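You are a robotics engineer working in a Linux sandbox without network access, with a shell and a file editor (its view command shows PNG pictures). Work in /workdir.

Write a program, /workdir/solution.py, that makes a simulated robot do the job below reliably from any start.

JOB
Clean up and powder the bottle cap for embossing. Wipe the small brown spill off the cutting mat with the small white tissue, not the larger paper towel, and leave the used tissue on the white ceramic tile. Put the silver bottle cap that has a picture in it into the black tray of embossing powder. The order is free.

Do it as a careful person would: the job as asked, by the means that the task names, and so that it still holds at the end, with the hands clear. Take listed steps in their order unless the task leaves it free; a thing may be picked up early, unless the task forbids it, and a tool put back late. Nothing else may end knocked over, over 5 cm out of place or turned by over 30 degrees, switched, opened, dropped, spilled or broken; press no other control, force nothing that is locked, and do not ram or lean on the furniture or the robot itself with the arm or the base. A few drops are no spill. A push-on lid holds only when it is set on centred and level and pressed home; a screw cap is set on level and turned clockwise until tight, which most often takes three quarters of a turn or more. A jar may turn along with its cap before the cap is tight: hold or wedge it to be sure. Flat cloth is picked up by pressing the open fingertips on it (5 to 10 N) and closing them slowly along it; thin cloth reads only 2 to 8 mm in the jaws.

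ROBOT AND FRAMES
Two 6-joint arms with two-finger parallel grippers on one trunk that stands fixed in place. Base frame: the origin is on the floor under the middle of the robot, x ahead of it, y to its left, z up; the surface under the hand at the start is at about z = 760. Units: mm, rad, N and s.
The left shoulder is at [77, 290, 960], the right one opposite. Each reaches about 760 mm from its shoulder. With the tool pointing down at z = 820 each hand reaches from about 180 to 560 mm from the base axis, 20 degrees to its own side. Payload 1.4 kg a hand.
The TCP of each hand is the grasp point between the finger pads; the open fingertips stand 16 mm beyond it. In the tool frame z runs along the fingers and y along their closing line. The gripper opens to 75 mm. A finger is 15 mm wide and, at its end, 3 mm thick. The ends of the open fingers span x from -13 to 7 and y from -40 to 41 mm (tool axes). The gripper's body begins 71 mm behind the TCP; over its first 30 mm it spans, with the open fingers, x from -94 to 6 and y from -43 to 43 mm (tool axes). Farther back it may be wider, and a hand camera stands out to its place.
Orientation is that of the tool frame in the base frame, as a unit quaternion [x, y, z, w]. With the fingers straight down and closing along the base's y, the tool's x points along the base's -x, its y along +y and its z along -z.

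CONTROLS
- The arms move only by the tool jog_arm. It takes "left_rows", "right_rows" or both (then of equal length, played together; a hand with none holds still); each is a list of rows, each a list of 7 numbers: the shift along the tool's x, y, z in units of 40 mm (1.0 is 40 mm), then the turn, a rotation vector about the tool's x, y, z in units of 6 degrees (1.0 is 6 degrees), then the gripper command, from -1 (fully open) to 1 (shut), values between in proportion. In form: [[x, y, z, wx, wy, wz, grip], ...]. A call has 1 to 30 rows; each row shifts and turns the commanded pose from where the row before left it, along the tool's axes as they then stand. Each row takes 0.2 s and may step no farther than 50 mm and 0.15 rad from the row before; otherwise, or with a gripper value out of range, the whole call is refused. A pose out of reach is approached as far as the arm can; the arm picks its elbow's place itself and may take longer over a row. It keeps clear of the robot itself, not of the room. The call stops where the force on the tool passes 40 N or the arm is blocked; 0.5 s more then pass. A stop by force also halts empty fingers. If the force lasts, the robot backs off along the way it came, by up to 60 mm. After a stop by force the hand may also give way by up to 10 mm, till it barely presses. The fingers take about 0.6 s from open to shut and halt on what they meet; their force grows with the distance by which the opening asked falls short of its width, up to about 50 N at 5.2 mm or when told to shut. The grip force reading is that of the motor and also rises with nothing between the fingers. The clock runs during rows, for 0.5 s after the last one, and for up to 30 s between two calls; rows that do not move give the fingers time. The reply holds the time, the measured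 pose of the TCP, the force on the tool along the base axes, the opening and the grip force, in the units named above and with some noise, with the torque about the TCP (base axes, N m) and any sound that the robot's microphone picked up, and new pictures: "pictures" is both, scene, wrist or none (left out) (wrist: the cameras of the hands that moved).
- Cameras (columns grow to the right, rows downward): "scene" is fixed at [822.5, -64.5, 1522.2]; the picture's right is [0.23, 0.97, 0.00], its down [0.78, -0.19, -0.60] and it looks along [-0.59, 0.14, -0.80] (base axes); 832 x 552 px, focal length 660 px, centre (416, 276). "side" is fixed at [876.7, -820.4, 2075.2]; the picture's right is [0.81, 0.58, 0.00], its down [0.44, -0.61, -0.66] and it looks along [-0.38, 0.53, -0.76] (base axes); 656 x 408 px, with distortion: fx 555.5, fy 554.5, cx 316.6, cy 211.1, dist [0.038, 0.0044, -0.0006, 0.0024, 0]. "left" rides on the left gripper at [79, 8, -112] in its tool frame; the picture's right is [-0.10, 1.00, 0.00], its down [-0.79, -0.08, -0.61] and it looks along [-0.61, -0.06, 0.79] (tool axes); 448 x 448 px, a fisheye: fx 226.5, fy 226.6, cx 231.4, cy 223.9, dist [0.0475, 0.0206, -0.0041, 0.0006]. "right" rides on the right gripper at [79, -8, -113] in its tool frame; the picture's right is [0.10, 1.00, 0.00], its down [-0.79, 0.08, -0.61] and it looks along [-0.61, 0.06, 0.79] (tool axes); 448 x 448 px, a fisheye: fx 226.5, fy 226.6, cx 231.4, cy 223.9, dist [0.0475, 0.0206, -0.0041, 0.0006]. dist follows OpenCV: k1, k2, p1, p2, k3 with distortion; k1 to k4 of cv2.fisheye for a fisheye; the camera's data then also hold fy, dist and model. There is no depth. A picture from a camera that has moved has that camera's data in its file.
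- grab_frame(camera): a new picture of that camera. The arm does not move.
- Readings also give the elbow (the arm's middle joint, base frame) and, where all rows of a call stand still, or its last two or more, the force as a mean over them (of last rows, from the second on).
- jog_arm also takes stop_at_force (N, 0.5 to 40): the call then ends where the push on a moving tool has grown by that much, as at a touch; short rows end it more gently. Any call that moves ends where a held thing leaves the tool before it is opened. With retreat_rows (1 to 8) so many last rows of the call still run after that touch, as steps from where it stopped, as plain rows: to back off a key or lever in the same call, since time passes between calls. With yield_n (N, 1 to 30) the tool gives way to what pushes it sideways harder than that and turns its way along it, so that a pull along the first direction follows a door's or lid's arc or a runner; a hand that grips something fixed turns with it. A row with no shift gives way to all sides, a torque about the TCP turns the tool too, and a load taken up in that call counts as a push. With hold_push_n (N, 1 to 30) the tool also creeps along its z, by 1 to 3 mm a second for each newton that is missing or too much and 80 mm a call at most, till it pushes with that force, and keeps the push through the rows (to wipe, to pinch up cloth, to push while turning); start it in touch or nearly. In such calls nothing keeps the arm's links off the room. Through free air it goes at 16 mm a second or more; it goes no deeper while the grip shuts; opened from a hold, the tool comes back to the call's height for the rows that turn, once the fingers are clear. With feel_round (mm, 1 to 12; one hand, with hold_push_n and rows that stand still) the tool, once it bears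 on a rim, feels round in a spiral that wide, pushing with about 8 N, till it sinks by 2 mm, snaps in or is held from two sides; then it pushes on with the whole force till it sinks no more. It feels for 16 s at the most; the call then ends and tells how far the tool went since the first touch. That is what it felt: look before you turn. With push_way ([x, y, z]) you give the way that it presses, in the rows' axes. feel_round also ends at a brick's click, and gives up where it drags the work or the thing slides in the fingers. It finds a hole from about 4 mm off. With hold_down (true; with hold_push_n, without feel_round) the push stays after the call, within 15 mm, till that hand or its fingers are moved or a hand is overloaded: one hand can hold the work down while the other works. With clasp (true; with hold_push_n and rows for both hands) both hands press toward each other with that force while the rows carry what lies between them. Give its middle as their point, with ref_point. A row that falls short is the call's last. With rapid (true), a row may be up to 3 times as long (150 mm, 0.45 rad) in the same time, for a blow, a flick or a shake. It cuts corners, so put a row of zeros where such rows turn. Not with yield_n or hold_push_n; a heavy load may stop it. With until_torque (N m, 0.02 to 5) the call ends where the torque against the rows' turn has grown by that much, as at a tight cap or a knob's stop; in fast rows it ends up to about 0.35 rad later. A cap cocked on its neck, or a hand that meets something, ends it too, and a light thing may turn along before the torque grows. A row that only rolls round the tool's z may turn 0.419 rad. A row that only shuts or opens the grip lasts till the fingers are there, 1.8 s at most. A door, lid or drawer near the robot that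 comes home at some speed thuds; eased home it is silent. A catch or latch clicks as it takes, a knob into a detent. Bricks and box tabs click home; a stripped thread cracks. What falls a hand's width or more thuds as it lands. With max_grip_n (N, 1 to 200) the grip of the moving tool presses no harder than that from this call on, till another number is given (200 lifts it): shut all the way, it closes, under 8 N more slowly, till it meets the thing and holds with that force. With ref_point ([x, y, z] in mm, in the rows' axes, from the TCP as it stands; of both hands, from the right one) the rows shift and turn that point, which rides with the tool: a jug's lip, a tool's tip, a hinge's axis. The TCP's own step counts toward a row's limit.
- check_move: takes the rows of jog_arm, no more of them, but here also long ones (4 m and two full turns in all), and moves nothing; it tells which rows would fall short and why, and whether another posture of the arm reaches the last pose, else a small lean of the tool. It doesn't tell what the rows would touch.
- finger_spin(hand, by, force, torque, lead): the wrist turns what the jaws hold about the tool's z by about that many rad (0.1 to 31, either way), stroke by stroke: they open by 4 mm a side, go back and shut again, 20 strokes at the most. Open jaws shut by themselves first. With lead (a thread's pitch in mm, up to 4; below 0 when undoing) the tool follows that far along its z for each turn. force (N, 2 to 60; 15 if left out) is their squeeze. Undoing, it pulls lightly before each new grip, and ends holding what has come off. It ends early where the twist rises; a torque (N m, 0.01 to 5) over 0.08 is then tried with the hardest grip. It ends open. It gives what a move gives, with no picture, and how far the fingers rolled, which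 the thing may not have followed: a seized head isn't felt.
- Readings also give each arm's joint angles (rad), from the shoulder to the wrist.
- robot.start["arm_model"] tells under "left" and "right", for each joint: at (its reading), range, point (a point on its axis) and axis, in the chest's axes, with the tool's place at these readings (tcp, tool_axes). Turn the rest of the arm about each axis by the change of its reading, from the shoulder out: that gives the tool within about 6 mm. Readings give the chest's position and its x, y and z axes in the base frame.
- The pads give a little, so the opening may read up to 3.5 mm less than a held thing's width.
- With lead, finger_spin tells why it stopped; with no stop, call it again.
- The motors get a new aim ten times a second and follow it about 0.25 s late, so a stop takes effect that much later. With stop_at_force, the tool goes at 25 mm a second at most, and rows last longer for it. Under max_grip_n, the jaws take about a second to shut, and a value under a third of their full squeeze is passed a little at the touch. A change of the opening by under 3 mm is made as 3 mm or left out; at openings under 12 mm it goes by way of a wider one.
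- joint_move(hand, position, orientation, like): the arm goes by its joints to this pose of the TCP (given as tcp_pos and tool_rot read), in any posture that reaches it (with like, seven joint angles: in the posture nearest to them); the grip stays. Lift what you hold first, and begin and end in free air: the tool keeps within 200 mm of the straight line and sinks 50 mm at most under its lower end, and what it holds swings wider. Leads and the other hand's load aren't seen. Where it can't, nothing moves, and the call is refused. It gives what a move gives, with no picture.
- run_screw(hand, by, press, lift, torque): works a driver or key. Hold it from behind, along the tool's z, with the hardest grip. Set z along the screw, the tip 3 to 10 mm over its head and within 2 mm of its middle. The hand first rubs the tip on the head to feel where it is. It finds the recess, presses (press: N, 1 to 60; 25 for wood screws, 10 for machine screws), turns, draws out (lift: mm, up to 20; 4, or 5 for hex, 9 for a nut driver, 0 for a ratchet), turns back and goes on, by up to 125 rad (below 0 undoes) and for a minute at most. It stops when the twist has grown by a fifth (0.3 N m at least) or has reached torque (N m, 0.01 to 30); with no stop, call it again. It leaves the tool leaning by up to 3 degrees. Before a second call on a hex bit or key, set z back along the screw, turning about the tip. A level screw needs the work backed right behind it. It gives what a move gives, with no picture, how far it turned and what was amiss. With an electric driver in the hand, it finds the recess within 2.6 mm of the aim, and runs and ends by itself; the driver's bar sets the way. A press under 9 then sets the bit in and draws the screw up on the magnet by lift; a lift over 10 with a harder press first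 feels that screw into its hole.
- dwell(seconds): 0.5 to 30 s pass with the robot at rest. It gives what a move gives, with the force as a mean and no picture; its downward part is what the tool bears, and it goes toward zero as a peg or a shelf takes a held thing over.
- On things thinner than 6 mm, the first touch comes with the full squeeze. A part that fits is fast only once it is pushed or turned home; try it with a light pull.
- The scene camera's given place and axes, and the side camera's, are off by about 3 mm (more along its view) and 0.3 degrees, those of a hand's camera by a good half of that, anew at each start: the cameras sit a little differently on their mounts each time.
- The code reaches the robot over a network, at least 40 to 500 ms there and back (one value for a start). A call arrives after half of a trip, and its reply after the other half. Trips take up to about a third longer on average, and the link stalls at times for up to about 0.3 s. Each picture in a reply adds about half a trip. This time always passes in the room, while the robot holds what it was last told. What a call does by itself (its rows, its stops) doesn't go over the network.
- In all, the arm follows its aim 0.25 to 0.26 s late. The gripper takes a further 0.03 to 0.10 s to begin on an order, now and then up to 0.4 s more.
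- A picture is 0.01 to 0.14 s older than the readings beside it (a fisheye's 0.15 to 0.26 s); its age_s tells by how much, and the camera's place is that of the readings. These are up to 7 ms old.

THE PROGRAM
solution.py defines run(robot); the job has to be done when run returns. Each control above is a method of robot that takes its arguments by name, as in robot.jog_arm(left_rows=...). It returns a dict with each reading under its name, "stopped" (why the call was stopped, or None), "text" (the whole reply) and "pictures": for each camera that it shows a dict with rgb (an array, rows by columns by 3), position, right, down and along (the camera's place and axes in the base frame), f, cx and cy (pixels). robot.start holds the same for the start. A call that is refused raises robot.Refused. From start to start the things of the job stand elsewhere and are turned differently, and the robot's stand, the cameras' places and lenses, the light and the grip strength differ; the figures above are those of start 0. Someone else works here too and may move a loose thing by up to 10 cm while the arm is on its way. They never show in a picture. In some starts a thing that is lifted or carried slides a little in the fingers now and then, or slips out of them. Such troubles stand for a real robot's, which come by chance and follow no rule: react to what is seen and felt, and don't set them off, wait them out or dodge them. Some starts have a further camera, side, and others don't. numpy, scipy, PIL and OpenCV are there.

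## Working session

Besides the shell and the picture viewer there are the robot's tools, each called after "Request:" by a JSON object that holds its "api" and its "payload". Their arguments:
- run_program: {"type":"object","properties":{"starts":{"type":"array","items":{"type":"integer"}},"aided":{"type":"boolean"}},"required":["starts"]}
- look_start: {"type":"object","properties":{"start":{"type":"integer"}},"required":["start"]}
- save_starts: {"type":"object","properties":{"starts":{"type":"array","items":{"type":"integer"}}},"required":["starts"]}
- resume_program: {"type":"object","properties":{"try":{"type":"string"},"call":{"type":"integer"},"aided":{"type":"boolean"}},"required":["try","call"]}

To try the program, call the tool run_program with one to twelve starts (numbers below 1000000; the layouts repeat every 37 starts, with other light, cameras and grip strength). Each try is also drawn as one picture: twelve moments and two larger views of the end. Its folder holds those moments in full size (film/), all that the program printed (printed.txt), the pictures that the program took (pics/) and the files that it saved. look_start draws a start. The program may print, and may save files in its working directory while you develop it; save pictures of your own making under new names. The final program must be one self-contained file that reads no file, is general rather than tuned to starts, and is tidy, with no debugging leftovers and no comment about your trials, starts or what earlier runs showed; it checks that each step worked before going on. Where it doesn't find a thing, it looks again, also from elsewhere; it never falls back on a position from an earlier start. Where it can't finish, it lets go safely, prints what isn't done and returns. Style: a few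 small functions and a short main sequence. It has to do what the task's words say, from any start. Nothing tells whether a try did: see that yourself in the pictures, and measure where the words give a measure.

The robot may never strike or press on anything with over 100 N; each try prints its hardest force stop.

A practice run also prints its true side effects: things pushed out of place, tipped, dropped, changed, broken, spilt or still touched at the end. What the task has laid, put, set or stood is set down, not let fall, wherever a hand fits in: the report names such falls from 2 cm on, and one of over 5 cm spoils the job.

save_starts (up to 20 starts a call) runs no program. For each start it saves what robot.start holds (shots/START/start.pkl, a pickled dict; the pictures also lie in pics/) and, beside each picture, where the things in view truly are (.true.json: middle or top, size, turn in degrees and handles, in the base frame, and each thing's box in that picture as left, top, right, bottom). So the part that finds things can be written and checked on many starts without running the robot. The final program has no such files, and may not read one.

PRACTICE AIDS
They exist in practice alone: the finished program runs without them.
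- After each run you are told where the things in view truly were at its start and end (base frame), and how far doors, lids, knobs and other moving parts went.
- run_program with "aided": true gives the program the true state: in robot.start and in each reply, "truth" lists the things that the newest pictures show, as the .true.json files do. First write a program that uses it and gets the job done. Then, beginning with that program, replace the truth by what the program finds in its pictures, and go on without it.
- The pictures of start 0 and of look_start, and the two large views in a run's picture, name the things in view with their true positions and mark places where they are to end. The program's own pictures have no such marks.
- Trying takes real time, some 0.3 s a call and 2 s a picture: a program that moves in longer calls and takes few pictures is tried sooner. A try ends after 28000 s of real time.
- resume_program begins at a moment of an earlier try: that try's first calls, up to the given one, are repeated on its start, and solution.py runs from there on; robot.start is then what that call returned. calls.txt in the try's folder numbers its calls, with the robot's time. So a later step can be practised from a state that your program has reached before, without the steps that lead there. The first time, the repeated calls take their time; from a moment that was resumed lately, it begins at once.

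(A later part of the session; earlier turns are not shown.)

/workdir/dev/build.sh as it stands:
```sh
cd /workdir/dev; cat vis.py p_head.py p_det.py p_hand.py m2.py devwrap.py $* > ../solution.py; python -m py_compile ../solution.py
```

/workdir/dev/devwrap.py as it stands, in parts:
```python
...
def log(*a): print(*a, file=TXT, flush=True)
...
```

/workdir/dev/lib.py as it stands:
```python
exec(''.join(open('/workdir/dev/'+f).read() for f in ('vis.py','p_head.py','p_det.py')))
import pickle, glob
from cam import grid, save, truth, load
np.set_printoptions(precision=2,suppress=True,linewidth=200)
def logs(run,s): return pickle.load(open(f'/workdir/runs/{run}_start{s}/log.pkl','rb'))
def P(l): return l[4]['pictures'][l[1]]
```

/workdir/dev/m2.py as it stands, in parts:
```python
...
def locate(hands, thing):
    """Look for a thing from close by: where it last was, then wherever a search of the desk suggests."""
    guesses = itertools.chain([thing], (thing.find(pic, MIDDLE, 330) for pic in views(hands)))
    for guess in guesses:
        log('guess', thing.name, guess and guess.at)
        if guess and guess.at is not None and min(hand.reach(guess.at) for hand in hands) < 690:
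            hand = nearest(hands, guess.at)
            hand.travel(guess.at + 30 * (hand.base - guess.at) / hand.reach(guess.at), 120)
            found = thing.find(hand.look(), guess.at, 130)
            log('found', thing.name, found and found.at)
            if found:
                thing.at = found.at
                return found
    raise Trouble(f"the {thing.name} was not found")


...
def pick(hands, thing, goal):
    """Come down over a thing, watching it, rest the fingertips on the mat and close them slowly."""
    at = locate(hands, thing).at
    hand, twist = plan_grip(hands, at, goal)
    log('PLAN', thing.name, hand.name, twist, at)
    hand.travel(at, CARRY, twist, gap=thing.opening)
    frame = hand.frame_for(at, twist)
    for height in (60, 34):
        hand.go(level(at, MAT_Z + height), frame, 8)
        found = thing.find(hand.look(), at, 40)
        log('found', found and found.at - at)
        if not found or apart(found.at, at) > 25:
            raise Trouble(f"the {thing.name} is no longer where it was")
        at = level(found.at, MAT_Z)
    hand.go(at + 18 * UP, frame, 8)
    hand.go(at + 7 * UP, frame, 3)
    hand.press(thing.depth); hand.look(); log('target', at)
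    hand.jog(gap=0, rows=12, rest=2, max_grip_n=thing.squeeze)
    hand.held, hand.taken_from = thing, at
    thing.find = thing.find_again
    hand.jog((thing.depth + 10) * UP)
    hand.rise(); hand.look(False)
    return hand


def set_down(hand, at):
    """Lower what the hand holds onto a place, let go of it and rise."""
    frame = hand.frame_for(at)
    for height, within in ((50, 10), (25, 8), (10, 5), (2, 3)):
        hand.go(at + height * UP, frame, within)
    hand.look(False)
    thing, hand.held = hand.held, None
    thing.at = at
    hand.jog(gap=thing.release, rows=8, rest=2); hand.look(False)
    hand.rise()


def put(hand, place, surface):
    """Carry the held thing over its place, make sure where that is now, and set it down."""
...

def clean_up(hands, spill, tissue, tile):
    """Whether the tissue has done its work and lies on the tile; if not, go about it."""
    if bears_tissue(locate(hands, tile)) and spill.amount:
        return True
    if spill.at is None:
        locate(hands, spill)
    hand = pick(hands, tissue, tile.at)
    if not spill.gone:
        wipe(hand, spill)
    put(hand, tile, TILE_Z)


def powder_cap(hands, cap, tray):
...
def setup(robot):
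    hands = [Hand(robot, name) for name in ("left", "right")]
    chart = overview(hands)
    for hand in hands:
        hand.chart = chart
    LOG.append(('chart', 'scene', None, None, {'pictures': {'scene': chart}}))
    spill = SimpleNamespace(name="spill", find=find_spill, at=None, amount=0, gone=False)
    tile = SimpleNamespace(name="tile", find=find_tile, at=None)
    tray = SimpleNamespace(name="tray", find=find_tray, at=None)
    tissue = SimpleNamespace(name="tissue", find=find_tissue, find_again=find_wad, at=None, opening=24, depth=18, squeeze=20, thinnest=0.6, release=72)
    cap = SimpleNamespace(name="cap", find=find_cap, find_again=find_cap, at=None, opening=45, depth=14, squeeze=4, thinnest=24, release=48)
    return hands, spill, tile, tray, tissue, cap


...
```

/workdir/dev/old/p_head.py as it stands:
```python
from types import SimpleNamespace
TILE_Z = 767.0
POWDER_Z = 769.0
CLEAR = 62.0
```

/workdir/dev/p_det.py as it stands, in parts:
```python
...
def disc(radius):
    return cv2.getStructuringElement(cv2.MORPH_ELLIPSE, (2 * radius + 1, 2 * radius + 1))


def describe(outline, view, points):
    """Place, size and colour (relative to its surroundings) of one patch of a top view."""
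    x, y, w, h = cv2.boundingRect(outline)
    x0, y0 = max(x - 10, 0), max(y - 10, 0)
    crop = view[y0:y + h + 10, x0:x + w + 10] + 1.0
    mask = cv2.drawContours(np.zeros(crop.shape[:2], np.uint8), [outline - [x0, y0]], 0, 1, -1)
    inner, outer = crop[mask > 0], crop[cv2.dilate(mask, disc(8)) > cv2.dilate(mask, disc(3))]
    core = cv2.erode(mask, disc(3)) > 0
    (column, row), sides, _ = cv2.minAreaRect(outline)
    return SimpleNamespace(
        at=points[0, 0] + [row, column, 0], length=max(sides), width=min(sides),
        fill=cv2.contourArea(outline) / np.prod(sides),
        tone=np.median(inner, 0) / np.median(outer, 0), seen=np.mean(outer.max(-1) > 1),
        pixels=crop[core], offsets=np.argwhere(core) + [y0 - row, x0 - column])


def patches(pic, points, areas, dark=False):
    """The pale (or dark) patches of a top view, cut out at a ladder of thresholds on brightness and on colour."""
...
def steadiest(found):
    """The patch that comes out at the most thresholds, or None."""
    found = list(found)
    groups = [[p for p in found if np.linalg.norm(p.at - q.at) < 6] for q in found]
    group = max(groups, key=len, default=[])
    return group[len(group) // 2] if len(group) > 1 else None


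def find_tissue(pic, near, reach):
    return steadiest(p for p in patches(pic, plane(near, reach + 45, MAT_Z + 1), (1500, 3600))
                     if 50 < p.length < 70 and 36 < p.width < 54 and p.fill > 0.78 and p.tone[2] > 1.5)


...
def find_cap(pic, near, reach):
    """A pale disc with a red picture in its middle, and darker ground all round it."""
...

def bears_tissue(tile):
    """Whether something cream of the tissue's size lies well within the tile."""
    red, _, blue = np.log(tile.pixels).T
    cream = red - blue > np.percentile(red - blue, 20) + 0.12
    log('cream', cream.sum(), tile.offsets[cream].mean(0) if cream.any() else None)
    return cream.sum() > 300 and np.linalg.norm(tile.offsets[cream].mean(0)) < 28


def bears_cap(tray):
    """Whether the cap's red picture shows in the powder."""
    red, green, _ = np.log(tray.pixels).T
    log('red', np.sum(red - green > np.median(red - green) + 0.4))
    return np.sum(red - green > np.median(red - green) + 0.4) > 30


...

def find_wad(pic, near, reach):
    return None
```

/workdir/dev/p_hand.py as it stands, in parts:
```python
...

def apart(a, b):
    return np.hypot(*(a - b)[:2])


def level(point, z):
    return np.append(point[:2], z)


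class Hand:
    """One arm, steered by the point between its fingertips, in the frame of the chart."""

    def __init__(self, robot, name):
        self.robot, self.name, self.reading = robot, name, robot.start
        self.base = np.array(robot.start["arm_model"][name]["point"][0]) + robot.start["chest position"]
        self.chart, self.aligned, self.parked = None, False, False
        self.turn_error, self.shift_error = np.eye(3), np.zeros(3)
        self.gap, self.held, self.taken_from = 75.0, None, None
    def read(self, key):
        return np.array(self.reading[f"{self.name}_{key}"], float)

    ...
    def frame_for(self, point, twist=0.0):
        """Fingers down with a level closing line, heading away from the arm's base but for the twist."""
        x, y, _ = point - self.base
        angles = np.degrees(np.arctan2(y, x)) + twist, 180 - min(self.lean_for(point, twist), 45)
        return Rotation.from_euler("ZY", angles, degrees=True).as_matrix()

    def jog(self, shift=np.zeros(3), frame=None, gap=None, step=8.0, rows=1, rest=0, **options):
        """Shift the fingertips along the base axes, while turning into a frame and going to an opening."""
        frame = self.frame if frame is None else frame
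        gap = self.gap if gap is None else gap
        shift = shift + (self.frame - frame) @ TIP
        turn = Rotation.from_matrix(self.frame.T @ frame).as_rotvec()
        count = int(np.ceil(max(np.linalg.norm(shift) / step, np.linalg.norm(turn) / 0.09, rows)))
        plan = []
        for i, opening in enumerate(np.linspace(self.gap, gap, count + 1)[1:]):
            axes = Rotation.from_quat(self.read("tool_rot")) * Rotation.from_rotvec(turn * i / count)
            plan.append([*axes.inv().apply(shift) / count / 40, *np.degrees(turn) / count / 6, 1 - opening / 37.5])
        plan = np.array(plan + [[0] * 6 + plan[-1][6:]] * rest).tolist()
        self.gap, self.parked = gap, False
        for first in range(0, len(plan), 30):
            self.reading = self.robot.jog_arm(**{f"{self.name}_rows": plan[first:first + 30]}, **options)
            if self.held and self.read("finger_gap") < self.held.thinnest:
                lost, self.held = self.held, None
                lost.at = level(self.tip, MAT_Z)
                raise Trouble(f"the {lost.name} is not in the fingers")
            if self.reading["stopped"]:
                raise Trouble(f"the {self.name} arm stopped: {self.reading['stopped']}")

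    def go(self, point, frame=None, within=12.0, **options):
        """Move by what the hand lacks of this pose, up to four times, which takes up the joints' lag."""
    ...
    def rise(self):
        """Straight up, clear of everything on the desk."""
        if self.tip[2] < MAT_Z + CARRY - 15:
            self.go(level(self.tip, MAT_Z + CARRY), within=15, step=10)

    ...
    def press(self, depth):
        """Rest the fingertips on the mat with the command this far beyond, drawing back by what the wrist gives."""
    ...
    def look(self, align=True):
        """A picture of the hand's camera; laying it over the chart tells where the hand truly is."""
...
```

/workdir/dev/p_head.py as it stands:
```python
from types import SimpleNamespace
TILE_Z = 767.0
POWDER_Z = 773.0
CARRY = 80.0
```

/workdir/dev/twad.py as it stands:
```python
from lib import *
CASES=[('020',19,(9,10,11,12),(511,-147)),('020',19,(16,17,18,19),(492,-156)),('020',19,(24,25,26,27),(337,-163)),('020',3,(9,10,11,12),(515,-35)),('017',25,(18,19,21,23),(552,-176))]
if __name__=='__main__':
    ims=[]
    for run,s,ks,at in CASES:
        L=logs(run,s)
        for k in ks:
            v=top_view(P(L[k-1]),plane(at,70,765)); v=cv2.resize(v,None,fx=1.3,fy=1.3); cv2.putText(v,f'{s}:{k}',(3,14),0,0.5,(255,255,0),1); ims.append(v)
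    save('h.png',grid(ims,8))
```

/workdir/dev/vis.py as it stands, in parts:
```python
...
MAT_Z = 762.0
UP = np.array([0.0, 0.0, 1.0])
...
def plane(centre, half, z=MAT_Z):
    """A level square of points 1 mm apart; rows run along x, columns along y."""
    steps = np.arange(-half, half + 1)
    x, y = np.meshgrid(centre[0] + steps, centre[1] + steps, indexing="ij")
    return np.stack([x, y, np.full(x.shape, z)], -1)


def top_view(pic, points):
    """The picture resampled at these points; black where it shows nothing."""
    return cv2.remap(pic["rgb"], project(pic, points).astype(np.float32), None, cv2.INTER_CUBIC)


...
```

Request:
{"api": "run_program", "payload": {"starts": [3,19], "aided": true}}

```text
start 3: the program crashed; ended at 295 s after 171 calls; force stops 0; side effects: wipe is still touched; picture: runs/025_start3/film.png
truly, at the start (base frame, mm): small tissue middle [565.0, -39.0, 763.0], its own corners [[529.0, -29.0, 762.0], [546.0, -71.0, 762.0], [601.0, -49.0, 762.0], [585.0, -7.0, 762.0]], 100% lying open; ceramic tile top [300.0, -100.0, 767.0], turned -93.0 degrees; picture bottle cap middle [569.0, 52.0, 764.0], turned 103.0 degrees; powder tray middle [494.0, 290.0, 783.0], turned 6.0 degrees; ceramic tile middle [300.0, -100.0, 763.0], turned -90.0 degrees; circle punch middle [583.0, -193.0, 787.0], turned 78.0 degrees; punch lever middle [588.0, -222.0, 797.0], turned to -0.0 degrees (shut 0.0, open 14.0); teaspoon middle [502.0, 470.0, 768.0], turned 0.0 degrees
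truly, at the end (base frame, mm): small tissue middle [453.0, -22.0, 763.0], its own corners [[453.0, -26.0, 762.0], [453.0, -26.0, 762.0], [459.0, -17.0, 763.0], [459.0, -18.0, 762.0]], 7% lying open; ceramic tile top [300.0, -100.0, 767.0], turned -93.0 degrees; picture bottle cap middle [569.0, 52.0, 764.0], turned 103.0 degrees; powder tray middle [494.0, 290.0, 783.0], turned 6.0 degrees; ceramic tile middle [300.0, -100.0, 763.0], turned -90.0 degrees; circle punch middle [583.0, -193.0, 787.0], turned 78.0 degrees; ink pad lid middle [662.0, 2.0, 775.0], turned 59.0 degrees; embossing ink pad middle [662.0, 2.0, 768.0], turned 59.0 degrees; punch lever middle [588.0, -222.0, 797.0], turned to -0.0 degrees (shut 0.0, open 14.0); cutting mat middle [701.0, 0.0, 761.0], turned -90.0 degrees; blank bottle cap middle [637.0, -222.0, 776.0], turned -90.0 degrees; lighter safety switch middle [728.0, -73.0, 772.0], slid to 0.0 (shut 0.0, open 5.0); wooden block middle [670.0, -236.0, 768.0], turned -12.0 degrees; utility lighter middle [802.0, -78.0, 772.0], turned -90.0 degrees; paper towel middle [779.0, -30.0, 762.0], its own corners [[796.0, 50.0, 762.0], [704.0, -64.0, 762.0], [762.0, -110.0, 762.0], [853.0, 4.0, 762.0]], 100% lying open; lighter trigger middle [773.0, -84.0, 773.0], slid to -0.0 (shut 0.0, open 8.0)
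truly, parts that move: punch lever turns from 0 (shut) to 14 (open) degrees: -0 at the start, -0 to -0 on the way, -0 at the end; tweezers leaf turns from 0 (shut) to 5 (open) degrees: -0 at the start, -0 to -0 on the way, -0 at the end; heat tool switch slides from 0 (shut) to 12 (open) mm: 0 at the start, 0 to 0 on the way, 0 at the end; lighter safety switch slides from 0 (shut) to 5 (open) mm: 0 at the start, 0 to 0 on the way, 0 at the end; lighter trigger slides from 0 (shut) to 8 (open) mm: -0 at the start, -0 to -0 on the way, -0 at the end
Traceback (most recent call last):
  File "solution.py", line 657, in run
    try: _run(robot)
         ~~~~^^^^^^^
  File "solution.py", line 646, in run
    for stroke in (22, -44, 44, -44, 26): h.jog(stroke * frame[:, 1], step=4)
                                          ~~~~~^^^^^^^^^^^^^^^^^^^^^^^^^^^^^^
  File "solution.py", line 604, in _m
    try: return _jog(s, *a, **k)
                ~~~~^^^^^^^^^^^^
  File "solution.py", line 310, in jog
    raise Trouble(f"the {self.name} arm stopped: {self.reading['stopped']}")
<run_path>.Trouble: the right arm stopped: stopped in row 7 (right hand): the held thing left the tool; the commanded pose is now the measured one

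start 19: the program crashed; ended at 242 s after 149 calls; force stops 0; side effects: cutting mat is still touched; wipe is still touched; picture: runs/025_start19/film.png
truly, at the start (base frame, mm): small tissue middle [565.0, -139.0, 763.0], its own corners [[529.0, -129.0, 762.0], [546.0, -171.0, 762.0], [601.0, -149.0, 762.0], [585.0, -107.0, 762.0]], 100% lying open; ceramic tile top [300.0, -200.0, 767.0], turned -93.0 degrees; picture bottle cap middle [537.0, -95.0, 764.0], turned 27.0 degrees; powder tray middle [471.0, 67.0, 783.0], turned 96.0 degrees; ceramic tile middle [300.0, -200.0, 763.0], turned -90.0 degrees; punch lever middle [588.0, -322.0, 797.0], turned to -0.0 degrees (shut 0.0, open 14.0); circle punch middle [583.0, -293.0, 787.0], turned 78.0 degrees; tweezers middle [478.0, -508.0, 764.0], turned 0.0 degrees; blank bottle cap middle [637.0, -322.0, 776.0], turned -90.0 degrees; tweezers leaf middle [480.0, -514.0, 764.0], turned to -0.0 degrees (shut 0.0, open 5.0); ink pad lid middle [662.0, -98.0, 775.0], turned 59.0 degrees; wooden block middle [670.0, -336.0, 768.0], turned -12.0 degrees; embossing ink pad middle [662.0, -98.0, 768.0], turned 59.0 degrees
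truly, at the end (base frame, mm): small tissue middle [510.0, -165.0, 764.0], its own corners [[502.0, -167.0, 762.0], [507.0, -167.0, 762.0], [532.0, -157.0, 762.0], [517.0, -152.0, 762.0]], 17% lying open; ceramic tile top [300.0, -200.0, 767.0], turned -93.0 degrees; picture bottle cap middle [537.0, -95.0, 764.0], turned 27.0 degrees; powder tray middle [471.0, 67.0, 783.0], turned 96.0 degrees; circle punch middle [583.0, -293.0, 787.0], turned 78.0 degrees; ink pad lid middle [662.0, -98.0, 775.0], turned 59.0 degrees; embossing ink pad middle [662.0, -98.0, 768.0], turned 59.0 degrees; punch lever middle [588.0, -322.0, 797.0], turned to -0.0 degrees (shut 0.0, open 14.0); blank bottle cap middle [637.0, -322.0, 776.0], turned -90.0 degrees; cutting mat middle [701.0, -100.0, 761.0], turned -90.0 degrees; ceramic tile middle [300.0, -200.0, 763.0], turned -90.0 degrees; lighter safety switch middle [728.0, -173.0, 772.0], slid to 0.0 (shut 0.0, open 5.0); wooden block middle [670.0, -336.0, 768.0], turned -12.0 degrees; utility lighter middle [802.0, -178.0, 772.0], turned -90.0 degrees; lighter trigger middle [773.0, -184.0, 773.0], slid to -0.0 (shut 0.0, open 8.0); paper towel middle [779.0, -130.0, 762.0], its own corners [[796.0, -50.0, 762.0], [704.0, -164.0, 762.0], [761.0, -210.0, 762.0], [853.0, -96.0, 762.0]], 100% lying open
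truly, parts that move: punch lever turns from 0 (shut) to 14 (open) degrees: -0 at the start, -0 to -0 on the way, -0 at the end; tweezers leaf turns from 0 (shut) to 5 (open) degrees: -0 at the start, -0 to -0 on the way, -0 at the end; lighter safety switch slides from 0 (shut) to 5 (open) mm: 0 at the start, 0 to 0 on the way, 0 at the end; lighter trigger slides from 0 (shut) to 8 (open) mm: -0 at the start, -0 to -0 on the way, -0 at the end
Traceback (most recent call last):
  File "solution.py", line 657, in run
    try: _run(robot)
         ~~~~^^^^^^^
  File "solution.py", line 638, in run
    else: h.jog(gap=mode, rows=int((h.gap - mode) / 3.1), rest=3)
          ~~~~~^^^^^^^^^^^^^^^^^^^^^^^^^^^^^^^^^^^^^^^^^^^^^^^^^^
  File "solution.py", line 604, in _m
    try: return _jog(s, *a, **k)
                ~~~~^^^^^^^^^^^^
  File "solution.py", line 310, in jog
    raise Trouble(f"the {self.name} arm stopped: {self.reading['stopped']}")
<run_path>.Trouble: the right arm stopped: stopped in row 8 (right hand): the held thing left the tool; the commanded pose is now the measured one
```

```bash
cd /workdir/dev; for s in 3 19; do echo == $s; grep -E "gap [0-9]\.[0-9] |gap 60|gap 59" ../runs/025_start$s/log.txt | awk '{print}' | sed -E 's/.*t=([0-9]+) at (\[[^]]*\]).*gap ([0-9.]+) ([-0-9.]+).*/\1 \3\/\4/' | awk '{k=substr($2,1,3); if(k!=p) printf "%s:%s  ", $1,$2; p=k}'; echo; done; python - <<'E'
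from lib import *
for s in (3,19):
    L=logs('025',s); print(s,[(i+1,[np.round(t['centre'][2]) for t in (l[4]['truth'].get('things',l[4]['truth']) if isinstance(l[4]['truth'],dict) else l[4]['truth']) if t.get('name')=='small tissue' and 'centre' in t], round(l[2][2])) for i,l in enumerate(L) if l[0]=='x'])
E
```

```text
== 3
42:1.8/4.1  92:59.8/0.0  110:2.0/4.5  146:59.9/0.1  164:1.6/46.1  201:60.5/0.1  219:1.6/51.5  258:60.1/0.1  280:1.6/58.6  
== 19
35:1.8/4.5  80:59.8/0.1  97:1.8/39.1  128:59.5/0.1  145:1.8/52.0  178:60.2/0.1  195:1.8/52.0  226:60.2/0.1  242:5.2/0.0  
3 [(5, [np.float64(813.0)], 815), (6, [np.float64(797.0)], 799), (7, [np.float64(764.0)], 810), (9, [np.float64(808.0)], 811), (10, [np.float64(799.0)], 802), (11, [np.float64(763.0)], 812), (13, [np.float64(801.0)], 803), (14, [np.float64(789.0)], 791), (15, [np.float64(763.0)], 811), (17, [np.float64(802.0)], 804), (18, [np.float64(809.0)], 811), (19, [np.float64(763.0)], 809), (21, [np.float64(807.0)], 809)]
19 [(5, [np.float64(802.0)], 802), (6, [np.float64(791.0)], 792), (7, [np.float64(764.0)], 809), (9, [np.float64(810.0)], 808), (10, [np.float64(794.0)], 793), (11, [np.float64(764.0)], 811), (13, [np.float64(807.0)], 805), (14, [np.float64(800.0)], 799), (15, [np.float64(764.0)], 810), (17, [np.float64(805.0)], 804), (18, [np.float64(795.0)], 794), (19, [np.float64(764.0)], 806)]
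```

```bash
cd /workdir/dev; cp m2.py old/m2_a.py; cp p_det.py old/p_det_a.py; cp p_hand.py old/p_hand_a.py; python - <<'E'
s=open('p_det.py').read()
a=s.index('def bears_tissue'); b=s.index('def bears_cap')
s=s[:a]+'''def bears_tissue(pic, at):
    """Whether something cream lies well within the tile."""
    points = plane(at, 44, TILE_Z)
    red, _, blue = cv2.split(cv2.GaussianBlur(np.log(top_view(pic, points) + 4.0), (0, 0), 1.2))
    cream = cv2.morphologyEx(red - blue, cv2.MORPH_TOPHAT, disc(20), borderType=cv2.BORDER_REPLICATE) > 0.13
    offsets = (points - at)[cream][:, :2]
    offsets = offsets[np.hypot(*offsets.T) < 42]
    log('cream', len(offsets), offsets.mean(0) if len(offsets) else None)
    return len(offsets) > 80 and np.hypot(*offsets.mean(0)) < 31


'''+s[b:]
a=s.index('def find_wad')
s=s[:a]+'''def find_wad(pic, near, reach):
    """The tissue once it has been handled: still flat, or else a crumpled pale patch close to the place."""
    flat, cap = find_tissue(pic, near, reach), find_cap(pic, near, 80)
    if flat or reach > 130:
        return flat
    return steadiest(p for p in patches(pic, plane(near, 105, MAT_Z + 3), (250, 3600))
                     if 14 < p.width and p.length < 75 and p.tone.min() > 1.15 and apart(p.at, near) < min(reach, 70)
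                     and not (cap and apart(p.at, cap.at) < 20))
'''
s=s.replace("pixels=crop[core], offsets=np.argwhere(core) + [y0 - row, x0 - column])","pixels=crop[core])")
open('p_det.py','w').write(s)
s=open('p_hand.py').read()
a=s.index('def apart'); b=s.index('class Hand')
helpers=s[a:b]; s=s[:a]+s[b:]
s=s.replace('''if self.held and self.read("finger_gap") < self.held.thinnest:''','''if self.held and (self.read("finger_gap") < self.held.thinnest or self.read("gripper_force") < 1.5):''')
open('p_hand.py','w').write(s)
open('p_head.py','a').write('\n\n'+helpers)
s=open('m2.py').read()
s=s.replace('''            found = thing.find(hand.look(), guess.at, 130)
''','''            pic = hand.look()
            found = thing.find(pic, guess.at, 130)
''').replace('''                thing.at = found.at
                return found''','''                thing.at, found.pic = found.at, pic
                return found''')
s=s.replace("hand.jog(gap=0, rows=12, rest=2, max_grip_n=thing.squeeze)","hand.jog(gap=thing.shut, rows=int((hand.gap - thing.shut) / 3.1), rest=3, max_grip_n=thing.squeeze)")
s=s.replace('''    hand.jog(gap=thing.release, rows=8, rest=2); hand.look(False)
    hand.rise()
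''','''    hand.jog(gap=thing.release, rows=8, rest=2); hand.look(False)
    hand.go(at + 45 * UP, frame, 8)
''')
s=s.replace('''def clean_up(''','''def shed(hand, tile):
    """A wet tissue may cling to a finger: spread it on the tile till it stays there."""
    at = level(tile.at, TILE_Z)
    frame = hand.frame_for(at)
    for _ in range(4):
        if bears_tissue(hand.look(align=False), at):
            return
        log('TROUBLE shed')
        hand.go(at + 20 * UP, frame, gap=12)
        hand.go(at + 7 * UP, frame, 3)
        hand.press(12)
        hand.jog(-12 * np.cross(frame[:, 1], UP), gap=40, rows=9, rest=2)
        hand.jog(20 * UP)
        hand.go(at + 45 * UP, frame, 8)


def clean_up(''')
s=s.replace('''    if bears_tissue(locate(hands, tile)) and spill.amount:''','''    if bears_tissue(locate(hands, tile).pic, tile.at) and spill.amount:''')
s=s.replace('''    put(hand, tile, TILE_Z)
''','''    put(hand, tile, TILE_Z)
    shed(hand, tile)
''')
s=s.replace("opening=24, depth=18, squeeze=20, thinnest=0.6, release=72","opening=24, depth=18, shut=1.0, squeeze=200, thinnest=0.5, release=40").replace("depth=14, squeeze=4","depth=14, shut=0, squeeze=4")
open('m2.py','w').write(s)
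E
sh build.sh; python - <<'E'
import sys; sys.path.insert(0,'/workdir/dev')
from lib import *
from twad import CASES
for run,s,ks,at in CASES[:4]:
    L=logs(run,s); print(s,[ (lambda f: f and (f.at[:2]-at).round())(find_wad(P(L[k-1]),np.array([at[0]+20,at[1]+20,762.]),130)) for k in ks])
E
```

```text
19 [array([6., 4.]), array([6., 4.]), array([0., 5.]), array([4., 4.])]
19 [array([-0.,  1.]), array([4., 4.]), array([ 3., 15.]), array([6., 1.])]
19 [None, None, array([50., 66.]), None]
3 [array([ 8., -4.]), array([ 9., -6.]), array([ 4., -6.]), array([ 6., -4.])]
```

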